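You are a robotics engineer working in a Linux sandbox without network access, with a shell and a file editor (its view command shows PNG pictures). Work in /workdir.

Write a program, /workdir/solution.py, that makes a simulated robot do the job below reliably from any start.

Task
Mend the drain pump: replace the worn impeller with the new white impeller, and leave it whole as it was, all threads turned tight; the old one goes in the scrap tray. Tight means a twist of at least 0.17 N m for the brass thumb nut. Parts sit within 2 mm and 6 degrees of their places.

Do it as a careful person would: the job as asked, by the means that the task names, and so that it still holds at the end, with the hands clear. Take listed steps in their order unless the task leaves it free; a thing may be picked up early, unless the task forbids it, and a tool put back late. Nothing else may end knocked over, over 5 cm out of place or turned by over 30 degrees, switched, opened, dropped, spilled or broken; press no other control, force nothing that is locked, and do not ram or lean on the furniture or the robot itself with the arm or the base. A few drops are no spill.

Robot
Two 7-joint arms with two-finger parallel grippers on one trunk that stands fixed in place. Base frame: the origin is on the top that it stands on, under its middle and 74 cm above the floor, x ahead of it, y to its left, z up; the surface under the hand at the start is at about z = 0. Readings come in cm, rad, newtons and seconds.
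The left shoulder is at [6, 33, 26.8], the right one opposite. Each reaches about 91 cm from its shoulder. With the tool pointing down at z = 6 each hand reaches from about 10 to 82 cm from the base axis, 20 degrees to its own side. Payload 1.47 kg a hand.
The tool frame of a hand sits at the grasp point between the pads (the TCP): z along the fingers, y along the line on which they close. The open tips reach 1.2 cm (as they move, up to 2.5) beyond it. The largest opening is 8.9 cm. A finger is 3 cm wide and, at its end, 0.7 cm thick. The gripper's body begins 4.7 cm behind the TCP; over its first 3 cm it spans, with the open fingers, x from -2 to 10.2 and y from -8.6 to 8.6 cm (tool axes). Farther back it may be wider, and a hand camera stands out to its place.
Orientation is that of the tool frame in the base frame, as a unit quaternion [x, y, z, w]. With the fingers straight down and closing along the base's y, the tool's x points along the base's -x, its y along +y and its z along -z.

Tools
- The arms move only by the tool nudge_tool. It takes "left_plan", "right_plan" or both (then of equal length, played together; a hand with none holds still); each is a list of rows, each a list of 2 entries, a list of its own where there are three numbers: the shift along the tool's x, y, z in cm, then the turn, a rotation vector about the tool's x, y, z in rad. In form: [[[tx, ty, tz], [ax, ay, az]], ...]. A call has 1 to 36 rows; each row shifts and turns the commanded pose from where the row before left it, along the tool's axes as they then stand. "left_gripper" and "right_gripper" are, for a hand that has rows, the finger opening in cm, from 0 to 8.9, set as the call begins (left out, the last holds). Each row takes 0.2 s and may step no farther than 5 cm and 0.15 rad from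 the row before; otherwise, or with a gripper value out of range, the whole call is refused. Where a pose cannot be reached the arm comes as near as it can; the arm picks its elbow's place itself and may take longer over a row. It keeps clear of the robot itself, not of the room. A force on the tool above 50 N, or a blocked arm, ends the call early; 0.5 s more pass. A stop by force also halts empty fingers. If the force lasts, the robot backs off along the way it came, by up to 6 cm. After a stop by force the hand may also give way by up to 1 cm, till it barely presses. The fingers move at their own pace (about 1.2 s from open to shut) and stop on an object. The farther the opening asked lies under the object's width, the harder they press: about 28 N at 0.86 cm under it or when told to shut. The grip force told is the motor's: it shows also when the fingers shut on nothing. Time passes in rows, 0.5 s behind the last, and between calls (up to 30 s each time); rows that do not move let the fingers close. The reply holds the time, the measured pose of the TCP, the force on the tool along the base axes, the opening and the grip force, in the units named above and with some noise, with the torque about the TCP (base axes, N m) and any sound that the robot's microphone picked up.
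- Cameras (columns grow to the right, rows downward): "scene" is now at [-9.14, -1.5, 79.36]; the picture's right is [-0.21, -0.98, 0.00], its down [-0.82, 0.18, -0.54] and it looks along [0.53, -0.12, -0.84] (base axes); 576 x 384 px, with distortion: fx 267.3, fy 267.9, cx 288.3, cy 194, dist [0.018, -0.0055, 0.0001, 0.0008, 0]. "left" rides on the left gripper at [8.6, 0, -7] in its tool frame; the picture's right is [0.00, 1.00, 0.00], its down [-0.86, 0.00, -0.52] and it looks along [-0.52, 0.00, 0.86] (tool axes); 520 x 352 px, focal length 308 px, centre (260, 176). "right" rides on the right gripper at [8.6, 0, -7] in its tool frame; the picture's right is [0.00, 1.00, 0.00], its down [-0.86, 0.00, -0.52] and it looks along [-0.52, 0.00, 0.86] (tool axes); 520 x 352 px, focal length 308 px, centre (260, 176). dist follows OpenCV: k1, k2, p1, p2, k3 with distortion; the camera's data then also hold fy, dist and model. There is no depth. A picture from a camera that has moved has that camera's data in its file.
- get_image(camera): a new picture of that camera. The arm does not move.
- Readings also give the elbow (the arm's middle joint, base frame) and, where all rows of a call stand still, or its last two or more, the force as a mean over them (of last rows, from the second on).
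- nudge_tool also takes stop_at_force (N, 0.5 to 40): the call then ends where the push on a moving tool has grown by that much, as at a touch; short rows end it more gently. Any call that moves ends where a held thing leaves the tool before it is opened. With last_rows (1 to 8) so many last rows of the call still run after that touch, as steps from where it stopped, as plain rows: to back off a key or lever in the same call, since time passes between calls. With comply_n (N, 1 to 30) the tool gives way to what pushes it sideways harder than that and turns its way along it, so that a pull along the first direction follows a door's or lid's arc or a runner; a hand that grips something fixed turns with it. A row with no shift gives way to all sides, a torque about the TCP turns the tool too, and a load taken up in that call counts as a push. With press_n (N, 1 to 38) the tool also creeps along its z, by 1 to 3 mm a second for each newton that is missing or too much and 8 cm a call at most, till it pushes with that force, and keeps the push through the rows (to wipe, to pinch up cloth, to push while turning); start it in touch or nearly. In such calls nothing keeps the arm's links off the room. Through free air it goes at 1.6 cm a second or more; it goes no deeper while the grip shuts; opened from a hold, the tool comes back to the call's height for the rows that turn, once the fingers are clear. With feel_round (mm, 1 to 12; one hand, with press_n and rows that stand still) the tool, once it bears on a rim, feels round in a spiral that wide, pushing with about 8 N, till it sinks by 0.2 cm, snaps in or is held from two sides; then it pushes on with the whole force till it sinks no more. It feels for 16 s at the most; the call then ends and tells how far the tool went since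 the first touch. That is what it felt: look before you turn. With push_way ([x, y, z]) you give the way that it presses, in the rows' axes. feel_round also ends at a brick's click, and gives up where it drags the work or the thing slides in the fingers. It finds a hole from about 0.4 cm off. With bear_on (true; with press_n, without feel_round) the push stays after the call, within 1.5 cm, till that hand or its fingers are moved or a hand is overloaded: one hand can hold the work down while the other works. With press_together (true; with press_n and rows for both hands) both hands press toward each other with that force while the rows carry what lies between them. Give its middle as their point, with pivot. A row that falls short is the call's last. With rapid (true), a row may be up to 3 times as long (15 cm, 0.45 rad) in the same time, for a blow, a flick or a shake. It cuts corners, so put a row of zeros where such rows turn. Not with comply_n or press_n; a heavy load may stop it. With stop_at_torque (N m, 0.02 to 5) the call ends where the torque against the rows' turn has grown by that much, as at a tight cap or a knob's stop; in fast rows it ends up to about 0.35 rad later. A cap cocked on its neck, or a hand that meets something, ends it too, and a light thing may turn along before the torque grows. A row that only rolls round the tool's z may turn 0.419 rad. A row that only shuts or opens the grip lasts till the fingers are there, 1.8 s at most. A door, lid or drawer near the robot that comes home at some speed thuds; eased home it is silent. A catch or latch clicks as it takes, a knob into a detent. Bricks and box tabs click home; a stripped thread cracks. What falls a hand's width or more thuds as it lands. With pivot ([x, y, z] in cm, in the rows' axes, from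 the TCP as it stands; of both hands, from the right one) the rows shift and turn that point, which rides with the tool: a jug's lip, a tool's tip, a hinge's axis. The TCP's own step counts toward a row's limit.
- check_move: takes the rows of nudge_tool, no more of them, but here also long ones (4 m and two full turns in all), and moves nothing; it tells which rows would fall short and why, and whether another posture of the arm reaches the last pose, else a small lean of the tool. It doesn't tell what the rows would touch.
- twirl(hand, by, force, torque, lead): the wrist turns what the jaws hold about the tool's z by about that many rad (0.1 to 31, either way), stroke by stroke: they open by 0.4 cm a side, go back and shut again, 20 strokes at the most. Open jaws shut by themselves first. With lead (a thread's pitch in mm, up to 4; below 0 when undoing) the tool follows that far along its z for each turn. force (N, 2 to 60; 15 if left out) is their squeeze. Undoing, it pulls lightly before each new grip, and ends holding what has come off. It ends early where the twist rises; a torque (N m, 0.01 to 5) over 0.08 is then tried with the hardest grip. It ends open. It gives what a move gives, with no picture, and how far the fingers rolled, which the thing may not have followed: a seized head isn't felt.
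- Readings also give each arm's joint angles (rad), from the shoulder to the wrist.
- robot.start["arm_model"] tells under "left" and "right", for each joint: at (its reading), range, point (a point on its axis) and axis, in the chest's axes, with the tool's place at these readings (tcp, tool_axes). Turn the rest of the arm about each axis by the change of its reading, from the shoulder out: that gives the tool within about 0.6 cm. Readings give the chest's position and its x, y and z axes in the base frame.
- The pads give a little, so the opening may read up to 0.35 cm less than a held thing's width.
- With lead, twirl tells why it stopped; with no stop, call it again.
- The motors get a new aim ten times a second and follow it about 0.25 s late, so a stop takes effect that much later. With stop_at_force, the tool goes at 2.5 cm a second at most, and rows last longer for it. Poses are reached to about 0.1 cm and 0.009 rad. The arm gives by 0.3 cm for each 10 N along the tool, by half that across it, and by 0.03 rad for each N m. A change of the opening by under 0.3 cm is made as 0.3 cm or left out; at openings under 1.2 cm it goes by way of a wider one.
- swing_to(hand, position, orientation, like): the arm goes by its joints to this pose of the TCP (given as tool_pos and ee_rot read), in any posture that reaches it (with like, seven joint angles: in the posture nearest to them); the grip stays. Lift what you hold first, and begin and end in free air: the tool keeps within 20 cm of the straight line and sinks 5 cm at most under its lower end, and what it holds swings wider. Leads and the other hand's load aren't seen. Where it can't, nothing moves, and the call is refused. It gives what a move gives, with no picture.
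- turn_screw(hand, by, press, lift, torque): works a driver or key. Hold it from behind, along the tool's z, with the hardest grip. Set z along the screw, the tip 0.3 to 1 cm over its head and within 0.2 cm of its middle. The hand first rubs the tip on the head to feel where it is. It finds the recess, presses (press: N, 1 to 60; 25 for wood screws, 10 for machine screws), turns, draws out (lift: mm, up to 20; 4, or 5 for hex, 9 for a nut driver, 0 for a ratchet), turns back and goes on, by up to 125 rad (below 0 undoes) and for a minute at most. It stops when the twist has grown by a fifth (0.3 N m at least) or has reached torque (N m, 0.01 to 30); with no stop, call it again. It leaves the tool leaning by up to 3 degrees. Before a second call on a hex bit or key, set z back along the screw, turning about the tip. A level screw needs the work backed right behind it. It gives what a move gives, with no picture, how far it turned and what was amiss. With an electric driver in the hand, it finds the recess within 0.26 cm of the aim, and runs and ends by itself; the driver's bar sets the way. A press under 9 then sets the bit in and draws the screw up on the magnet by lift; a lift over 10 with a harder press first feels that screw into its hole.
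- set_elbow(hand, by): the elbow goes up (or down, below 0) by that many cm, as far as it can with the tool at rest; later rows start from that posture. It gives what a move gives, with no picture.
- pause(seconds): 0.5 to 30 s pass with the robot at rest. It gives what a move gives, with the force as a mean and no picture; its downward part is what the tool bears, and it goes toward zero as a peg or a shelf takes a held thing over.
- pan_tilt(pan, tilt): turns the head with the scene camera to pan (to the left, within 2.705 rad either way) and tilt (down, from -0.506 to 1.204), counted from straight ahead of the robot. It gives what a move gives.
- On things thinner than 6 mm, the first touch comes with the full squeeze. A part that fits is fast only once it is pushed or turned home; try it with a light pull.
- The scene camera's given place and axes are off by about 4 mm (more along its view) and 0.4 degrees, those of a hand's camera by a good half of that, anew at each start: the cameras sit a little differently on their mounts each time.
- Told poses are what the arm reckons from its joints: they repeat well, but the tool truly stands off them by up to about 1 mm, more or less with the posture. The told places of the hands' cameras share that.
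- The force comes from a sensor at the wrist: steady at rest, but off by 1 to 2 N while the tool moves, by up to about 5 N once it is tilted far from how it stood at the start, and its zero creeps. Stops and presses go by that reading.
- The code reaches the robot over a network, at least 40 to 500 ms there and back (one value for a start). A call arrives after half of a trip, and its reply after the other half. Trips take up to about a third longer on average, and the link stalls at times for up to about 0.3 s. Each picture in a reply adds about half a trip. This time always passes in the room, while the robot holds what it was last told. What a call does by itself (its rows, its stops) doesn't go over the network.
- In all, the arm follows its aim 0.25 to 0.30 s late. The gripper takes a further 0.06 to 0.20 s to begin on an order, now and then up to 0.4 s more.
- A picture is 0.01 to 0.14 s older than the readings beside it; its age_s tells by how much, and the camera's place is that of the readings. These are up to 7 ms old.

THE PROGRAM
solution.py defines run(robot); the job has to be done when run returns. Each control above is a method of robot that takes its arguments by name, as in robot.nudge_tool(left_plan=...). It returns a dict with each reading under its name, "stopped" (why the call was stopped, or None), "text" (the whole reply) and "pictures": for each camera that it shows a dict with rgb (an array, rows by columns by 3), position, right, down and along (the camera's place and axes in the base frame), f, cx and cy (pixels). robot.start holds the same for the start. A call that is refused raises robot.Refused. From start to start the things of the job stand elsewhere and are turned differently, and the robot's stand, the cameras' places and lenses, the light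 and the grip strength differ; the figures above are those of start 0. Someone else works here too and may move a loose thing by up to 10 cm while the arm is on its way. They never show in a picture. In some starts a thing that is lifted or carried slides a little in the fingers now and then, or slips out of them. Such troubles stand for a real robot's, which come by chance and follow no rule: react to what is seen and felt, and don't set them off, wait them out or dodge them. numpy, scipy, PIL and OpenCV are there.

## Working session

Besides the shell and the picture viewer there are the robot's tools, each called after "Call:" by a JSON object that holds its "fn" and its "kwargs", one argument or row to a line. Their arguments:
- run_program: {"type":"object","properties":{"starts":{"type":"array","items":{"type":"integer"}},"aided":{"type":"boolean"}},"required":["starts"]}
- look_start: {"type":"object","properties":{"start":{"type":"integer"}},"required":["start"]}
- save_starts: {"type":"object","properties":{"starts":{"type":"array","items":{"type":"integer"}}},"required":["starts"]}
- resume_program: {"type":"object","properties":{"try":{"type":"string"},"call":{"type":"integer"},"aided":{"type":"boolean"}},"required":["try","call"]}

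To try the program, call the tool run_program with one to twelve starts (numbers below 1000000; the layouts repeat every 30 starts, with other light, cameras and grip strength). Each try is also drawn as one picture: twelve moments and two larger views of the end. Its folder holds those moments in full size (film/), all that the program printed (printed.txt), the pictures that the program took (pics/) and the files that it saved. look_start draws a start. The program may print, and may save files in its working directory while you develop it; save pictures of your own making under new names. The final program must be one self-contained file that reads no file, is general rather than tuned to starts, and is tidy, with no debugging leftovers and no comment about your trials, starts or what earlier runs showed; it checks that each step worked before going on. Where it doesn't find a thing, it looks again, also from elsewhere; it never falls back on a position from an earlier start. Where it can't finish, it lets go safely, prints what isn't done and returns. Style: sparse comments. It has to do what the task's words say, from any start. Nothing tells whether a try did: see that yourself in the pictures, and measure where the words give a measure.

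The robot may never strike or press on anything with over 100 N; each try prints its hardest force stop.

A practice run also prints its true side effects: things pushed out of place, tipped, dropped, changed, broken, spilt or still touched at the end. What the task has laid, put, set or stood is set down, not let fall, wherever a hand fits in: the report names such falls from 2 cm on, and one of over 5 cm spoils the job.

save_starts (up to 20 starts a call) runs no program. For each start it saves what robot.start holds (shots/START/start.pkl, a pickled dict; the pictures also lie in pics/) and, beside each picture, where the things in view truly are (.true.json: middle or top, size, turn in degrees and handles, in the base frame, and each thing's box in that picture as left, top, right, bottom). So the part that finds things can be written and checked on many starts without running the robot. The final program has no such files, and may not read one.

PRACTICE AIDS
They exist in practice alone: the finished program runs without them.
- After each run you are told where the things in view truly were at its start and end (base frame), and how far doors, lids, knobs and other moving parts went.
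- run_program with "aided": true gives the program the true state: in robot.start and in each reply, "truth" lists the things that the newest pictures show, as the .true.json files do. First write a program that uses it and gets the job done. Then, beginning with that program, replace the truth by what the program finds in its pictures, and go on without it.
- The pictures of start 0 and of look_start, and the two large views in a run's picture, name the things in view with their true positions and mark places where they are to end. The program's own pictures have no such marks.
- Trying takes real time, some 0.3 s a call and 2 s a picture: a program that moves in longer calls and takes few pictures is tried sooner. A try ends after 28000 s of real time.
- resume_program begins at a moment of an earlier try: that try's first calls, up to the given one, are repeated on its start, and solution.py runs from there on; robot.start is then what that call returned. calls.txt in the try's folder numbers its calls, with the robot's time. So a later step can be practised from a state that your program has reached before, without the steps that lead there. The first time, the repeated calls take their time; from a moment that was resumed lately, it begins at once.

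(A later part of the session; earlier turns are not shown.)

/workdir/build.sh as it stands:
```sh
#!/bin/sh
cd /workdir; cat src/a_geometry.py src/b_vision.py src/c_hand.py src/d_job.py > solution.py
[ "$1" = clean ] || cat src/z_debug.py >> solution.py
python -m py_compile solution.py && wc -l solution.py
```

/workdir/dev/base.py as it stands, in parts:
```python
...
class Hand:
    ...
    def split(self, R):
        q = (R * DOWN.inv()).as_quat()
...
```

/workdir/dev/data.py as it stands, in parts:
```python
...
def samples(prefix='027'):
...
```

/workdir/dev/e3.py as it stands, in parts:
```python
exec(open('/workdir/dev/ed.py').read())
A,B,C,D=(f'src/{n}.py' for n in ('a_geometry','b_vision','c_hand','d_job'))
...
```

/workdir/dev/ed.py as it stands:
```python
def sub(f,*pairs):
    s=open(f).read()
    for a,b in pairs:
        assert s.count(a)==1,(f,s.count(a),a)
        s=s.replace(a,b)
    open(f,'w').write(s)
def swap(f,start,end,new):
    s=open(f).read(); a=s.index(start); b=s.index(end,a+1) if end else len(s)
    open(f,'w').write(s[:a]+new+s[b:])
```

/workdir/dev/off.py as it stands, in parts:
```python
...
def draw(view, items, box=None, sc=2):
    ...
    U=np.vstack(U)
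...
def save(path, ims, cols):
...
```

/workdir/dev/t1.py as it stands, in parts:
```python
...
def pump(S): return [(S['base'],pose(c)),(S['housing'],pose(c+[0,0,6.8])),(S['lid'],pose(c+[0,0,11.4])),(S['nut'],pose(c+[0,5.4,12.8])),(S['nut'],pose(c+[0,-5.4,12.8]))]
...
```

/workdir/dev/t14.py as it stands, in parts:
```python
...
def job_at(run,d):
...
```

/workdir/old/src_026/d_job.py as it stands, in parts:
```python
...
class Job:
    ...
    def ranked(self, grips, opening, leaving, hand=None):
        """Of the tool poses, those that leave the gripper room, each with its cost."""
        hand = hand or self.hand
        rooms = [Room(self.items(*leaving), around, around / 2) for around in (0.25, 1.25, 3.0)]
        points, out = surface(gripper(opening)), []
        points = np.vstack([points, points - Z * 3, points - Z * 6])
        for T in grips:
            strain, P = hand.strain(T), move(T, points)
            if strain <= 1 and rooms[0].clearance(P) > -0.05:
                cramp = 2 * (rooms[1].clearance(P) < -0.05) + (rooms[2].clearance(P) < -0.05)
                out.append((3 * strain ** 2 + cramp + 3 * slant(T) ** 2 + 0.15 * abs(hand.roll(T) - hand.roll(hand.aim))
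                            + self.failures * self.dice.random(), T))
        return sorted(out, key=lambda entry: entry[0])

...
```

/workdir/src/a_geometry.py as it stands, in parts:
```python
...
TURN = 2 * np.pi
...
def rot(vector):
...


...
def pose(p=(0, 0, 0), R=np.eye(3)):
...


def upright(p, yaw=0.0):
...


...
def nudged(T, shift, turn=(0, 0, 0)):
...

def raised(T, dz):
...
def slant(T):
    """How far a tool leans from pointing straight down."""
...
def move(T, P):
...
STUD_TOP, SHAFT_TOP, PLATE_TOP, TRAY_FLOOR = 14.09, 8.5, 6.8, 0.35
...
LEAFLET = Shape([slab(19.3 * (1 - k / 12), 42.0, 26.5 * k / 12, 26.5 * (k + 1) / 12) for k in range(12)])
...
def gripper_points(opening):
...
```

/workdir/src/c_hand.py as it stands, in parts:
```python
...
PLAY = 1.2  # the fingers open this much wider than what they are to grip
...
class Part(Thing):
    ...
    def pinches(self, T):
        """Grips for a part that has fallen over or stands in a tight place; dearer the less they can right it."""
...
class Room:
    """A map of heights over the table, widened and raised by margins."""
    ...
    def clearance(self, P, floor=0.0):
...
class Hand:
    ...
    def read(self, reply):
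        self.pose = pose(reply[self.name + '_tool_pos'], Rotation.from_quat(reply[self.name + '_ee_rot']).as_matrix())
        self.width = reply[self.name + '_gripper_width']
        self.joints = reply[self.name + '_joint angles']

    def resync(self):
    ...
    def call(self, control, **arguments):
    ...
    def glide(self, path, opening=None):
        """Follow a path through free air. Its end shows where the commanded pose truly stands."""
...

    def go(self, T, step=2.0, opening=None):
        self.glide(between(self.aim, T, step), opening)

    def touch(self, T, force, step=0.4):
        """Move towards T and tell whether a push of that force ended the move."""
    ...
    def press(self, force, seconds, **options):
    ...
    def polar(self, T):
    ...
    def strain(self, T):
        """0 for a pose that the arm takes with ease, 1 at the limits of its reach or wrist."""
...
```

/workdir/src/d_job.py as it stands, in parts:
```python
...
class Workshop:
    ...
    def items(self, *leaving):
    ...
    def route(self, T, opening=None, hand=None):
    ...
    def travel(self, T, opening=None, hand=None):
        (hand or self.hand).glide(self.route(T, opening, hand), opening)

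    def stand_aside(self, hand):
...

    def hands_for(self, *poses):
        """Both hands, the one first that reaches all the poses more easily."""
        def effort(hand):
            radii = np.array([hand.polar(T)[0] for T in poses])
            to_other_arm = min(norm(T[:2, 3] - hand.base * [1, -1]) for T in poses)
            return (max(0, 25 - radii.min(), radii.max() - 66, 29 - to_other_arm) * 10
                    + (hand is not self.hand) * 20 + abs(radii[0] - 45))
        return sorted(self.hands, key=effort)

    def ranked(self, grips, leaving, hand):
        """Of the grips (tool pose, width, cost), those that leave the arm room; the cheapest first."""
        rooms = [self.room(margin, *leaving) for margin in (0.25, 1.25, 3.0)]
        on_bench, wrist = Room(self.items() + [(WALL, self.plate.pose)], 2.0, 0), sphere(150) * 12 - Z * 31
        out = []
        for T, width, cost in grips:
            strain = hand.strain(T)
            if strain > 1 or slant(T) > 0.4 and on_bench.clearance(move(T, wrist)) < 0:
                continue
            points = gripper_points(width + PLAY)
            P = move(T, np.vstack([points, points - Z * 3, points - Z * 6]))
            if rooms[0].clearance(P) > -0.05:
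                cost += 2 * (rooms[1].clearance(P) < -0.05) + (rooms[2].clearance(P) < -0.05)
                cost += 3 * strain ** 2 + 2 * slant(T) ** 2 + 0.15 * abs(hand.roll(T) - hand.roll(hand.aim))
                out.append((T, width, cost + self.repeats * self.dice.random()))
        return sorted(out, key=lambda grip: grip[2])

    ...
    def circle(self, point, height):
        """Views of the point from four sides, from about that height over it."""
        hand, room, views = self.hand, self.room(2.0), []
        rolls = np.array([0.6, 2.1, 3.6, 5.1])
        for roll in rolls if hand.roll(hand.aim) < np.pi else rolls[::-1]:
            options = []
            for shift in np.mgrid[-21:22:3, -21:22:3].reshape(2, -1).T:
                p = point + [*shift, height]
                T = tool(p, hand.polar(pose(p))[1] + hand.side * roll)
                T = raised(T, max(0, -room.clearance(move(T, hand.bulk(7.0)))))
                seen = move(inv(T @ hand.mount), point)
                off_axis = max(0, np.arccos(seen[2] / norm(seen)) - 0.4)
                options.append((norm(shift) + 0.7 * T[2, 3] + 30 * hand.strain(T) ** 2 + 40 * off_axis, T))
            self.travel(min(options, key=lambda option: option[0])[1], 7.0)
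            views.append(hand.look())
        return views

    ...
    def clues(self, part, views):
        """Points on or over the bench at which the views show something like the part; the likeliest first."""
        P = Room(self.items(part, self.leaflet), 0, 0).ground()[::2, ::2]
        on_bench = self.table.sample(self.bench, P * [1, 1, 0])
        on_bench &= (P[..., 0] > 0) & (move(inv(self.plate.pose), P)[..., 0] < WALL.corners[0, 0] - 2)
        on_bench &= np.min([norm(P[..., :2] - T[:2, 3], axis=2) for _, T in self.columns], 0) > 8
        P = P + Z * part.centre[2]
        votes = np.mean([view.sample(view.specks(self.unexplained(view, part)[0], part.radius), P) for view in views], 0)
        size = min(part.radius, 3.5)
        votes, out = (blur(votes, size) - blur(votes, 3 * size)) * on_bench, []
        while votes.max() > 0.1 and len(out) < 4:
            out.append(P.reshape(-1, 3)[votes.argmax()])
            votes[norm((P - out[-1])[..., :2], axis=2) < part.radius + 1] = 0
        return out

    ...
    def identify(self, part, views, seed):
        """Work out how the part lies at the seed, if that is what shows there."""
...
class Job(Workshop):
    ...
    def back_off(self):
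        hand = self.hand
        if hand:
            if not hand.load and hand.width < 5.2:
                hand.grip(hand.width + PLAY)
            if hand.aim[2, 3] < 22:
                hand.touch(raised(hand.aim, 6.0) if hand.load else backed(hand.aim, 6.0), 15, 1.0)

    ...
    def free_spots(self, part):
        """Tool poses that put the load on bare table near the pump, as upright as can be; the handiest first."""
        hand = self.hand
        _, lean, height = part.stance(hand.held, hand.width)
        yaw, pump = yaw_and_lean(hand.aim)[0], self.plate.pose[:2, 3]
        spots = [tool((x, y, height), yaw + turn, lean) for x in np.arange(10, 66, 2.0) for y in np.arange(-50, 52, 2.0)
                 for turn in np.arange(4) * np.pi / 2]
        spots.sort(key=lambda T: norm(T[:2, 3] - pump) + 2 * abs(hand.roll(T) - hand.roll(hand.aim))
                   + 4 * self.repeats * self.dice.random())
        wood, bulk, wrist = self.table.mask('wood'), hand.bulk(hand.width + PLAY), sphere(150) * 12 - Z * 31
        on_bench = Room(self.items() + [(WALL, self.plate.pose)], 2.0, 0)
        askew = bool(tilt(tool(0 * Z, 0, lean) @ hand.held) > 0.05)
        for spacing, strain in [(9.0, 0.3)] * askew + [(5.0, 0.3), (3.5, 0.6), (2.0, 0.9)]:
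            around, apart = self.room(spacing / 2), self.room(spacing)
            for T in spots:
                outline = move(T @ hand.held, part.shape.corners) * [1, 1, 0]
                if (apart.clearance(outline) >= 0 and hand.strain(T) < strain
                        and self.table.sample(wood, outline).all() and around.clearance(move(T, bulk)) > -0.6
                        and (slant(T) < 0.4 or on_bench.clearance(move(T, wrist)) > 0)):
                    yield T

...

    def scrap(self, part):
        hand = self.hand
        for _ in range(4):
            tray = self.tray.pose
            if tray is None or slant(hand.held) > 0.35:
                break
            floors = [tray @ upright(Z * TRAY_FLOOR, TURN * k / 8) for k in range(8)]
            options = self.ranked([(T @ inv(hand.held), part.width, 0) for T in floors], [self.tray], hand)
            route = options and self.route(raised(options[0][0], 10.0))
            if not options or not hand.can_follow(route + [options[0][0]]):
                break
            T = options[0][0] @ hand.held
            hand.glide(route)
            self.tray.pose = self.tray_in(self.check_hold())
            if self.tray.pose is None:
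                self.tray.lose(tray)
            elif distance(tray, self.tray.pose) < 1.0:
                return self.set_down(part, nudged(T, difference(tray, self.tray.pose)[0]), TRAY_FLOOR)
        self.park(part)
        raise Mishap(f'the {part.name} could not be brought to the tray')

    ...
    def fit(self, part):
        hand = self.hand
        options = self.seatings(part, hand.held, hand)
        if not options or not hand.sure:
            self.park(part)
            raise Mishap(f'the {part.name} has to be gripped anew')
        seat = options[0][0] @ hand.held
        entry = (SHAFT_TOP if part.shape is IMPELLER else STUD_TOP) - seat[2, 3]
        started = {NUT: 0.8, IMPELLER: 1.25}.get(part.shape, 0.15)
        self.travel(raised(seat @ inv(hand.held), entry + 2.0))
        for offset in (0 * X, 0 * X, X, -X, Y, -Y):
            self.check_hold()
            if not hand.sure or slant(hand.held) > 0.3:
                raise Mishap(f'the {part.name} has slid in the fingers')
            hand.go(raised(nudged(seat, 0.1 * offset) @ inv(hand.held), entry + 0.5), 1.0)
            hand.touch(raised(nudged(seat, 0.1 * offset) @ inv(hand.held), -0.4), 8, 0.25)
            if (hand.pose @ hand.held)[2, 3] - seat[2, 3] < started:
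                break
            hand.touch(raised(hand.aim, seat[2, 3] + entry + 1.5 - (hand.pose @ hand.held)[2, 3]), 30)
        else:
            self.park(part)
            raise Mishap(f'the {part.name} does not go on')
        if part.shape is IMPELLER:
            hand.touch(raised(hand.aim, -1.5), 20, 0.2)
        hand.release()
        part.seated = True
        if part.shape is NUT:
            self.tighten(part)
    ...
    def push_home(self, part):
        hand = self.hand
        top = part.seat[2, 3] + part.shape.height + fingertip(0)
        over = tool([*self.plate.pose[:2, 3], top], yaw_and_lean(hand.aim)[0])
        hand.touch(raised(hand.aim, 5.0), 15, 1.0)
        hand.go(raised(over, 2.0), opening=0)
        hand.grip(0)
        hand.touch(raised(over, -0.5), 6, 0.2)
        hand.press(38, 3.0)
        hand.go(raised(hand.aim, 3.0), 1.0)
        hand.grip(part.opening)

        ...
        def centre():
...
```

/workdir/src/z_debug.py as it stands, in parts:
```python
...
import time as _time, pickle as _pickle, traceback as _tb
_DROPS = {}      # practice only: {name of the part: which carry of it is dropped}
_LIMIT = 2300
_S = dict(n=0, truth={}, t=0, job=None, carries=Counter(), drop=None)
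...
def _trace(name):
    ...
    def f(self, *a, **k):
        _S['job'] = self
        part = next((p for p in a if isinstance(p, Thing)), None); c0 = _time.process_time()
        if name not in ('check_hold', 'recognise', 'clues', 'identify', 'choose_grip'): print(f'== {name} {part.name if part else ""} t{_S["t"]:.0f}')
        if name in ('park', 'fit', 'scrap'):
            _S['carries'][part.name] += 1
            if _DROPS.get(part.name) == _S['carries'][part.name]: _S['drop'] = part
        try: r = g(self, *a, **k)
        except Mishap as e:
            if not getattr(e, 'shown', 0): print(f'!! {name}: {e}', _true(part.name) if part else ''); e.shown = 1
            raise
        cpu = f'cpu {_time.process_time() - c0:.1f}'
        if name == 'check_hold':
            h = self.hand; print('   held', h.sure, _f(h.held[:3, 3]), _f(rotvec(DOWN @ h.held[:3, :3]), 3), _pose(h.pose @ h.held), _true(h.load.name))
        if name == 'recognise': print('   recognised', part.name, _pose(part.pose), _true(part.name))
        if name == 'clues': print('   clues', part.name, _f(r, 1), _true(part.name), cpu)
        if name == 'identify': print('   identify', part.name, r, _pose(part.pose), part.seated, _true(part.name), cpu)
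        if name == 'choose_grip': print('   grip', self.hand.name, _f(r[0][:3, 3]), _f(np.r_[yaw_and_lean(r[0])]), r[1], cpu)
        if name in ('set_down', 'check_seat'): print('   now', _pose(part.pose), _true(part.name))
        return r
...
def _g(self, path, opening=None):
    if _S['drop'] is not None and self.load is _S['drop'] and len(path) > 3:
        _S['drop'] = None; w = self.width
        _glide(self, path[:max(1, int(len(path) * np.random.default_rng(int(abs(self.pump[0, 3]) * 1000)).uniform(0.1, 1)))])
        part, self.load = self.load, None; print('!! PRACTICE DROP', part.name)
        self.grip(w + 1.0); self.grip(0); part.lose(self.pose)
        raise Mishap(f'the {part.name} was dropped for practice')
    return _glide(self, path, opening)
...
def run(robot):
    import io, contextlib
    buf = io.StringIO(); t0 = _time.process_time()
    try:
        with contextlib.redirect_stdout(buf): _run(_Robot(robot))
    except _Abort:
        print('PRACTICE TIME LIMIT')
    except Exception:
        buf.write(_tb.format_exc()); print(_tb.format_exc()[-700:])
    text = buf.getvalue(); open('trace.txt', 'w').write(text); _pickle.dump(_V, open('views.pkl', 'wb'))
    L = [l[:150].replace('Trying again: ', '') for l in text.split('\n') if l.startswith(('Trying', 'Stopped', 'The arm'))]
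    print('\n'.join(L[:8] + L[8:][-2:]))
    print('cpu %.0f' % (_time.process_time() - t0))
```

```bash
cd /workdir && cat > /tmp/e4.py <<'EOF'
exec(open('dev/ed.py').read())
sub('src/c_hand.py',
("""    def go(self, T, step=2.0, opening=None):
""","""    def raise_elbow(self):
        \"\"\"An elbow that hangs to one side winds the shoulder up to its limit as the arm stretches.\"\"\"
        if abs(np.sin(self.joints[1]) * np.sin(self.joints[2])) > 0.25 and slant(self.pose) < 0.3:
            self.call('set_elbow', hand=self.name, by=20)

    def go(self, T, step=2.0, opening=None):
"""))
sub('src/d_job.py',
("""        (hand or self.hand).glide(self.route(T, opening, hand), opening)
""","""        hand = hand or self.hand
        hand.raise_elbow()
        hand.glide(self.route(T, opening, hand), opening)
"""),
("""                    + (hand is not self.hand) * 20 + abs(radii[0] - 45))
""","""                    + (hand is not self.hand) * 20 + abs(radii[0] - 45) + 30 * self.jitter())
"""),
("""cost + self.repeats * self.dice.random()))""","""cost + self.jitter()))"""),
("""                   + 4 * self.repeats * self.dice.random())""","""                   + 4 * self.jitter())"""),
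("""                options.append((norm(shift) + 0.7 * T[2, 3] + 30 * hand.strain(T) ** 2 + 40 * off_axis, T))
""","""                cost = norm(shift) + 0.7 * T[2, 3] + 30 * hand.strain(T) ** 2 + 40 * off_axis
                options.append((cost + 3 * self.jitter(), T))
"""),
("""    def hands_for(self, *poses):
""","""    def jitter(self):
        \"\"\"Noise for the costs of choices, so that a step which keeps failing is tried in other ways.\"\"\"
        return self.repeats * self.dice.random()

    def hands_for(self, *poses):
"""),
("""        P = P + Z * part.centre[2]
""","""        if self.leaflet.pose is not None:
            on_bench &= Room([(LEAFLET, self.leaflet.pose)], min(part.radius, 2.0), 0).top[::2, ::2] == 0
        P = P + Z * part.centre[2]
"""),
("""            floors = [tray @ upright(Z * TRAY_FLOOR, TURN * k / 8) for k in range(8)]
            options = self.ranked([(T @ inv(hand.held), part.width, 0) for T in floors], [self.tray], hand)
""","""            options = self.ranked(self.tray_spots(part), [], hand)
"""),
("""    def scrap(self, part):
""","""    def tray_spots(self, part):
        \"\"\"Grips that put the load in the tray; a lean helps where the tray stands close to the arm's base.\"\"\"
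        hand, tray = self.hand, self.tray.pose
        across = rot(Z * hand.polar(tray)[1]) @ Y
        return [(nudged(tray @ upright((x, y, TRAY_FLOOR + part.radius * lean), yaw), 0 * Z, across * lean)
                 @ inv(hand.held), part.width, np.hypot(x, y) / 3 + 8 * lean)
                for x in (-1.5, 0, 1.5) for y in (-2.5, 0, 2.5) for lean in (0, 0.2) for yaw in np.arange(8) * TURN / 8]

    def scrap(self, part):
"""),
("""            if (hand.pose @ hand.held)[2, 3] - seat[2, 3] < started:
                break
            hand.touch(raised(hand.aim, seat[2, 3] + entry + 1.5 - (hand.pose @ hand.held)[2, 3]), 30)
""","""            if started <= gap() < 0.5:
                hand.press(10, 0.6, feel_round=2)
            if gap() < started:
                break
            hand.touch(raised(hand.aim, entry + 1.5 - gap()), 30)
"""),
("""        self.travel(raised(seat @ inv(hand.held), entry + 2.0))
""","""
        def gap():
            return (hand.pose @ hand.held)[2, 3] - seat[2, 3]

        self.travel(raised(seat @ inv(hand.held), entry + 2.0))
"""),
("""        hand.press(38, 3.0)
""","""        hand.press(27, 1.6)
        hand.press(38, 2.4)
"""))
EOF
python /tmp/e4.py; grep -n -A60 'slipped' runs/028_start59/trace.txt | grep -v 'get_image\|refine' | head -70 | cut -c1-230
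```

```text
85:!! park: the first thumb nut slipped out of the fingers [([34.4, -11.6, 0.8], -157.0, 180, [0.0, 1.5]), ([36.8, -5.4, 13.5], -90.0, 0, [12.8, 14.3])]
86:Trying again: the first thumb nut slipped out of the fingers.
87-#51 nudge l n1 {'left_gripper': 1.2} t284 p[31.99, -14.02, 9.82] y3.59 l[0.01, -0.0] F[-0.2, 0.3, -0.2] w1.21 g0.1 j7 1.726 
88-#52 nudge l n6 {'stop_at_force': 15} t287 p[32.0, -14.08, 15.85] y3.59 l[0.01, -0.0] F[-0.3, 0.3, -0.2] w1.21 g0.1 j7 1.676 
89-== find first thumb nut t287
90-#53 nudge l n5 {'left_gripper': 7.0} t289 p[31.95, -14.02, 25.03] y4.04 l[0.0, 0.0] F[-0.1, 0.2, -0.5] w7.0 g0.0 j7 2.063 
92-#55 nudge l n12 {'left_gripper': 7.0} t292 p[31.96, -14.05, 25.01] y2.53 l[-0.0, 0.0] F[0.3, -0.1, -0.1] w7.0 g0.0 j7 0.585 
94-#57 nudge l n12 {'left_gripper': 7.0} t296 p[31.95, -14.03, 25.02] y1.03 l[0.0, 0.01] F[-0.4, 0.1, -0.2] w7.0 g0.0 j7 -0.838 
96-#59 nudge l n12 {'left_gripper': 7.0} t299 p[32.02, -14.03, 25.04] y-0.47 l[0.0, -0.0] F[-0.4, 0.3, -0.2] w7.0 g0.0 j7 -2.201 
98-   clues first thumb nut [[34.5, -11.5, 0.7]] [([34.4, -11.6, 0.8], -157.0, 180, [0.0, 1.5]), ([36.8, -5.4, 13.5], -90.0, 0, [12.8, 14.3])] cpu 0.1
99-#61 nudge l n3 {'left_gripper': 7.0} t300 p[34.46, -11.54, 21.89] y-0.40 l[0.0, 0.0] F[-0.1, 0.1, -0.1] w7.0 g0.1 j7 -2.189 
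101-#63 nudge l n15 {'left_gripper': 7.0} t304 p[34.46, -11.52, 15.53] y1.10 l[-0.0, -0.0] F[-0.4, 0.2, 0.1] w7.0 g0.1 j7 -0.763 
103-#65 nudge l n16 {'left_gripper': 7.0} t309 p[34.46, -17.5, 12.72] y2.54 l[-0.0, -0.0] F[-0.2, 0.3, 0.1] w7.0 g0.1 j7 0.679 
105-#67 nudge l n16 {'left_gripper': 7.0} t313 p[34.49, -11.52, 18.05] y4.10 l[-0.0, -0.0] F[-0.3, 0.3, -0.1] w7.0 g0.1 j7 2.049 
107-   clues first thumb nut [[34.5, -11.5, 0.7]] [([34.4, -11.6, 0.8], -157.0, 180, [0.0, 1.5]), ([36.8, -5.4, 13.5], -90.0, 0, [12.8, 14.3])] cpu 0.1
108-   identify first thumb nut True [34.43, -11.57, 1.44] yaw 169.0 tilt 180.0 False [([34.4, -11.6, 0.8], -157.0, 180, [0.0, 1.5]), ([36.8, -5.4, 13.5], -90.0, 0, [12.8, 14.3])] cpu 1.5
109-== fetch first thumb nut t313
110-   grip left [34.38, -11.83, 3.12] [1.38, 0.0, -0.6, 0.0] 2.5 cpu 0.4
111-#70 nudge l n27 {'left_gripper': 3.7} t321 p[33.71, -15.11, 8.05] y1.38 l[0.0, -0.6] F[-0.5, 0.4, 0.5] w3.67 g0.1 j7 -0.309 
114-   recognised first thumb nut [34.41, -11.4, 1.44] yaw 169.0 tilt 180.0 [([34.4, -11.6, 0.8], -157.0, 180, [0.0, 1.5]), ([36.8, -5.4, 13.5], -90.0, 0, [12.8, 14.3])]
115-#72 nudge l n2  t323 p[34.02, -13.36, 5.64] y1.38 l[0.0, -0.6] F[-0.3, 0.2, -0.3] w3.67 g0.1 j7 -0.271 
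116-#73 nudge l n8 {'stop_at_force': 6} t325 p[34.4, -11.61, 3.06] y1.38 l[0.0, -0.6] F[-0.5, -0.1, 0.1] w3.67 g0.0 j7 -0.248 
119-   recognised first thumb nut [34.5, -11.39, 1.45] yaw 169.0 tilt 180.0 [([34.4, -11.6, 0.8], -157.0, 180, [0.0, 1.5]), ([36.8, -5.4, 13.5], -90.0, 0, [12.8, 14.3])]
120-#75 nudge l n1 {'left_gripper': 0.0} t326 p[34.39, -11.62, 3.07] y1.38 l[0.0, -0.6] F[-0.2, -0.1, -0.1] w2.48 g27.6 j7 -0.248 
121-#76 nudge l n4 {'stop_at_force': 40} t329 p[34.39, -11.65, 7.08] y1.38 l[0.0, -0.6] F[-0.4, -0.1, -0.6] w2.48 g27.7 j7 -0.276 
126-   held True [0.81, -0.01, 1.39] [-1.924, -1.916, 0.525] [34.43, -11.54, 5.47] yaw 169.0 tilt 176.2 [([34.4, -11.6, 4.8], -157.0, 180, [4.0, 5.5]), ([36.8, -5.4, 13.5], -90.0, 0, [12.8, 14.3])]
127-== park first thumb nut t329
128-#79 nudge l n13  t334 p[17.94, -4.05, 9.99] y1.38 l[0.0, 0.61] F[-0.8, 0.1, -0.2] w2.48 g27.9 j7 -0.831 
133-   held True [0.73, 0.02, 1.51] [-1.916, -1.908, 0.536] [17.64, -5.48, 9.17] yaw 168.8 tilt 113.9 [([17.6, -6.1, 9.1], -178.0, 111, [7.2, 11.0]), ([36.8, -5.4, 13.5], -90.0, 0, [12.8, 14.3])]
134-== set_down first thumb nut t334
135-#81 nudge l n3  t335 p[18.01, -4.02, 4.14] y1.38 l[-0.0, 0.59] F[-0.7, 0.4, -0.3] w2.48 g27.6 j7 -0.948 
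140-   held True [0.73, 0.02, 1.51] [-1.916, -1.908, 0.536] [17.71, -5.43, 3.28] yaw 168.9 tilt 115.1 [([17.7, -6.1, 3.2], -177.0, 112, [1.3, 5.1]), ([36.8, -5.4, 13.5], -90.0, 0, [12.8, 14.3])]
141-#83 nudge l n10 {'stop_at_force': 4} t338 p[18.1, -4.04, 2.92] y1.38 l[-0.0, 0.59] F[-0.2, 0.0, 0.8] w2.48 g27.9 j7 -0.981 stopped in row 8 (left hand): the force on the tool changed by as much as was asked; the commanded pose
142-#84 nudge l n1 {'left_gripper': 3.6799999999999997} t339 p[18.01, -4.04, 2.91] y1.38 l[-0.0, 0.59] F[-0.4, 0.1, 0.1] w3.67 g0.0 j7 -0.979 
143-#85 nudge l n6 {'stop_at_force': 15} t343 p[18.65, -0.78, 7.84] y1.38 l[-0.0, 0.59] F[-0.2, 0.1, -0.2] w3.67 g0.2 j7 -0.187 
144-!! set_down: the first thumb nut may not stand upright yet [([18.1, -3.9, 0.8], 123.0, 0, [0.0, 1.5]), ([36.8, -5.4, 13.5], -90.0, 0, [12.8, 14.3])]
145-Trying again: the first thumb nut may not stand upright yet.
146-#86 nudge l n1 {'left_gripper': 4.87} t344 p[18.66, -0.8, 7.91] y1.38 l[-0.0, 0.59] F[-0.5, -0.2, 0.2] w4.88 g0.0 j7 -0.187 
```

```bash
cd /workdir && cat > /tmp/e5.py <<'EOF'
exec(open('dev/ed.py').read())
sub('src/c_hand.py',
("""        self.joints = reply[self.name + '_joint angles']
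""","""        self.squeezing = reply[self.name + '_grasp_force'] > 5
        self.joints = reply[self.name + '_joint angles']
"""))
sub('src/d_job.py',("            if not hand.load and hand.width < 5.2:\n","            if hand.squeezing and not hand.load:\n"))
EOF
python /tmp/e5.py; cat > /tmp/v.py <<'EOF'
exec(open('/workdir/dev/t14.py').read().split("if __name__=='__main__'")[0])
ims=[]
for run,name,W,tr in samples():
    if not re.search(sys.argv[1],run+' '+name): continue
    j=job_at(run,W[0][0]); part=next(p for p in j.parts if p.name==name); V=[get(*w) for w in W]; j.missing=lambda:False
    C=j.clues(part,V); any(j.identify(part,V,c) for c in C[:3])
    G=part.pinches(part.pose); print(run,name,len(G), ps(part.pose), np.round(part.pose[:3,2],2))
    room=j.room(0.25,part)
    for h in j.hands:
        print(h.name,'strain ok',sum(h.strain(g[0])<=1 for g in G),'clear',sum(room.clearance(move(g[0],gripper_points(g[1]+PLAY)))>-0.05 for g in G),'both',sum(h.strain(g[0])<=1 and room.clearance(move(g[0],gripper_points(g[1]+PLAY)))>-0.05 for g in G), 'ranked',len(j.ranked(G,[part],h)))
    ims+=[draw(v,j.items(),None,1) for v in V]
save('v/a.png',ims,3)
EOF
python /tmp/v.py 'start21 (lid|worn)|start17 (first|sec)|start19 first'
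```

```text
027_start17 first thumb nut 228 [44.97 -3.46  1.44] yaw 39.4 tilt 179.9 [-0. -0. -1.]
left strain ok 190 clear 0 both 0 ranked 0
right strain ok 190 clear 0 both 0 ranked 0
027_start17 second thumb nut 228 [45.03 -3.44  1.44] yaw -168.3 tilt 180.0 [-0.  0. -1.]
left strain ok 190 clear 0 both 0 ranked 0
right strain ok 190 clear 0 both 0 ranked 0
027_start19 first thumb nut 228 [ 38.53 -11.95   1.44] yaw 131.9 tilt 180.0 [ 0.  0. -1.]
left strain ok 184 clear 0 both 0 ranked 0
right strain ok 194 clear 0 both 0 ranked 0
027_start21 lid 52 [24.99 -5.57  2.67] yaw 120.0 tilt 106.1 [ 0.88 -0.38 -0.28]
left strain ok 52 clear 0 both 0 ranked 0
right strain ok 52 clear 0 both 0 ranked 0
027_start21 worn impeller 100 [39.32  2.86  0.  ] yaw -13.8 tilt 0.0 [0. 0. 1.]
left strain ok 100 clear 0 both 0 ranked 0
right strain ok 75 clear 0 both 0 ranked 0
```

View /workdir/v/a.png

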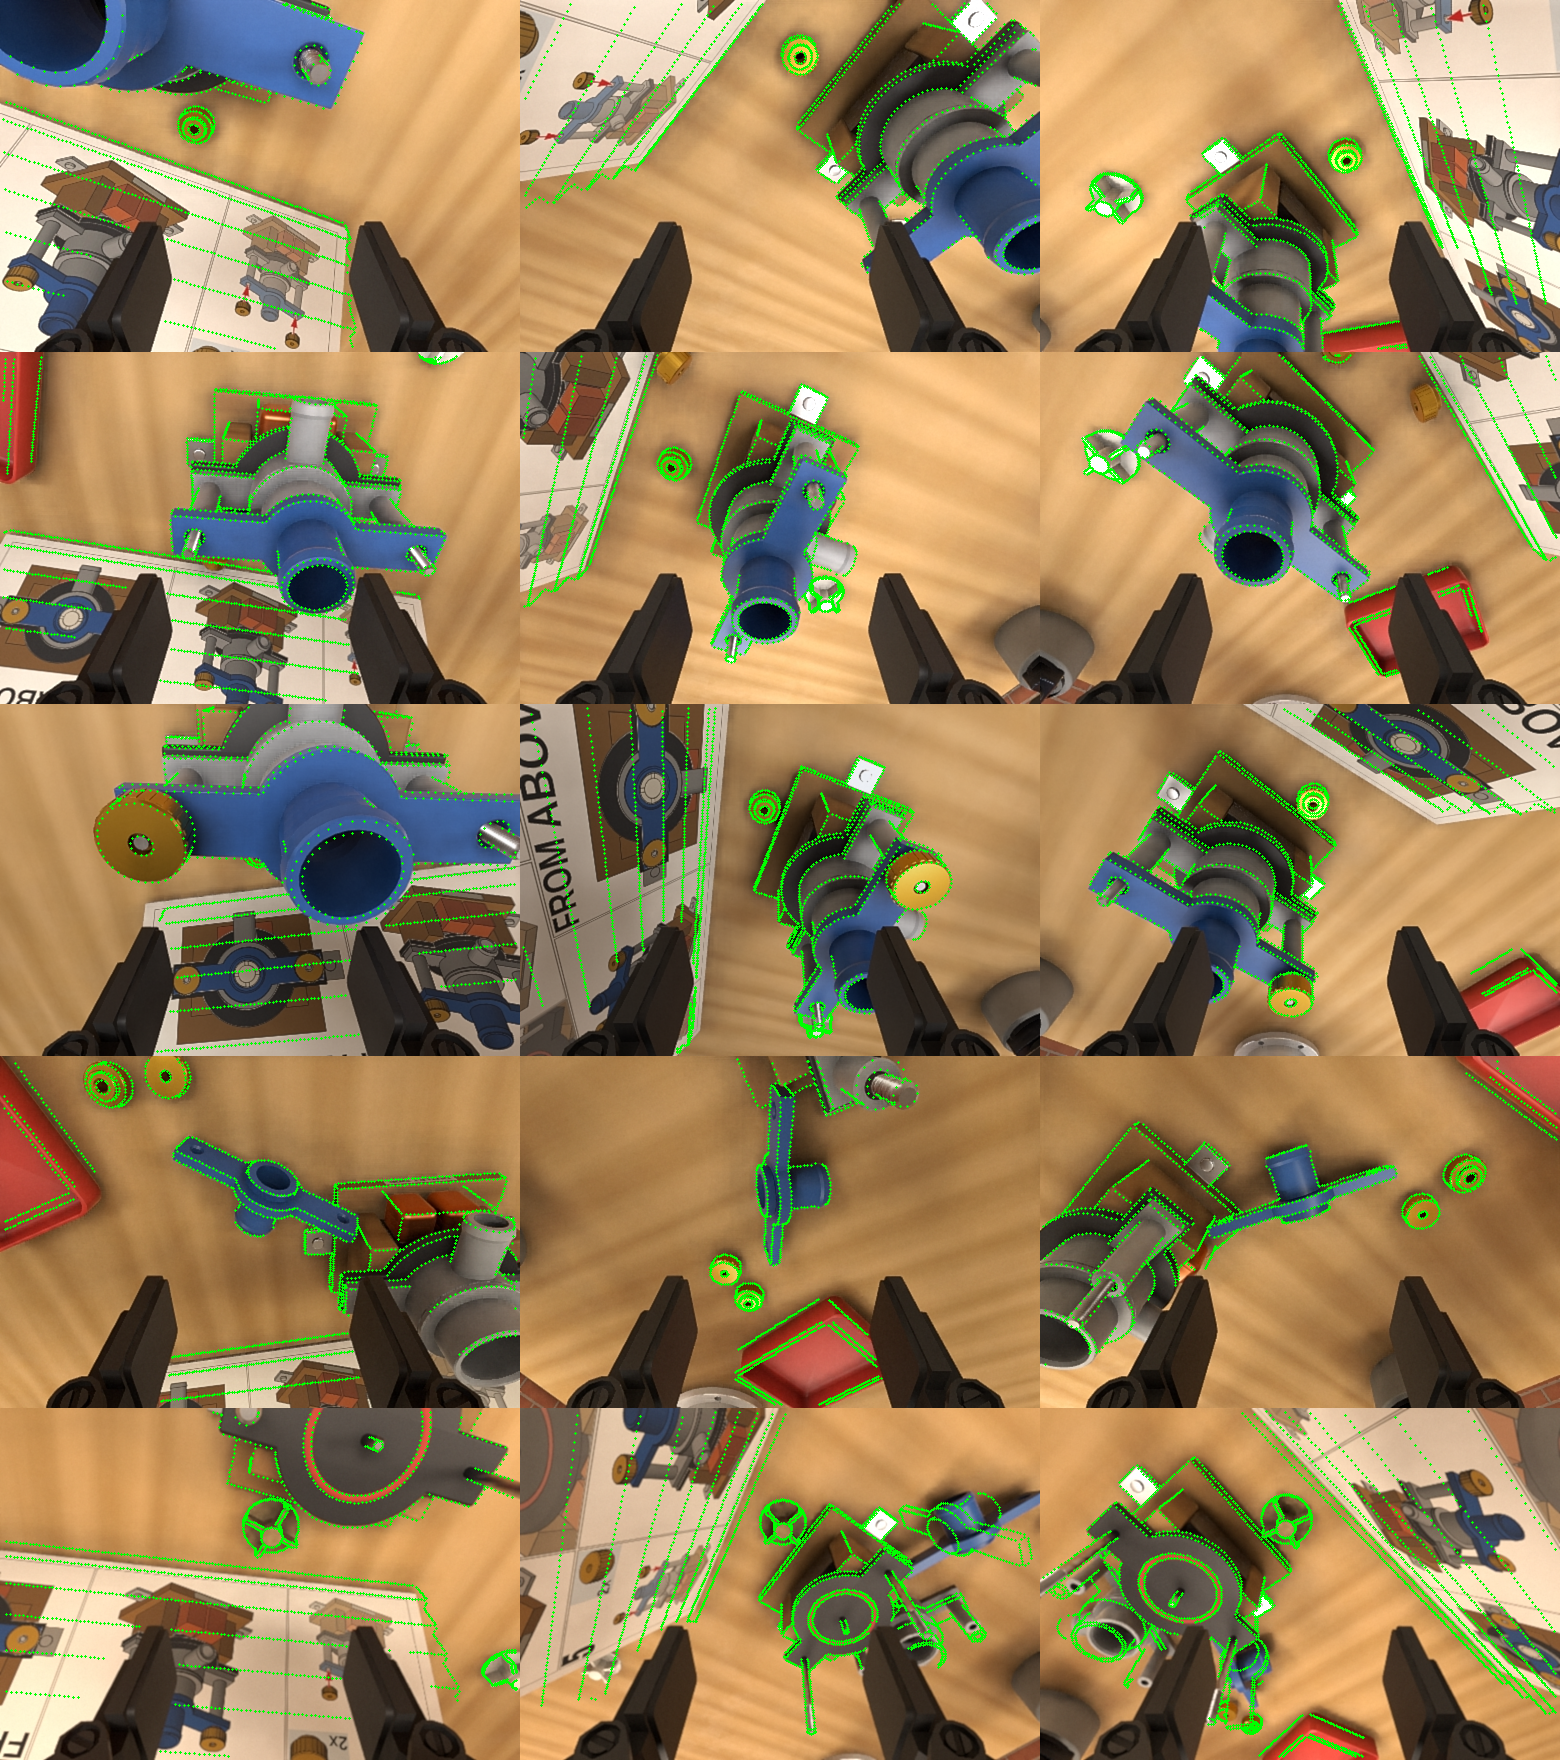

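```bash
cd /workdir && cat > /tmp/e6.py <<'EOF'
exec(open('dev/ed.py').read())
sub('src/z_debug.py',
("_DROPS = {}      # practice only: {name of the part: which carry of it is dropped}\n","_DROPS = set()   # practice only: (name of the part, kind of carry) to let fall once\n_NDROPS = 0\n"),
("""            _S['carries'][part.name] += 1
            if _DROPS.get(part.name) == _S['carries'][part.name]: _S['drop'] = part
""","""            if (part.name, name) in _DROPS: _DROPS.remove((part.name, name)); _S['drop'] = part
"""),
("""    buf = io.StringIO(); t0 = _time.process_time()
""","""    buf = io.StringIO(); t0 = _time.process_time()
    carries = [(p, k) for p in ('first thumb nut', 'second thumb nut', 'lid', 'housing') for k in ('park', 'fit')] + [('worn impeller', 'scrap'), ('white impeller', 'fit')]
    rng = np.random.default_rng(int(np.asarray(robot.start['pictures']['scene']['rgb']).sum()))
    _DROPS.update(carries[k] for k in rng.permutation(10)[:_NDROPS])
"""),
("np.random.default_rng(int(abs(self.pump[0, 3]) * 1000)).uniform(0.1, 1)","np.random.default_rng(int(_S['t'] * 1000)).uniform(0.1, 1)"))
EOF
python /tmp/e6.py; sed -i 's/^_NDROPS = .*/_NDROPS = 3/' src/z_debug.py; ./build.sh
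```

```text
1600 solution.py
```

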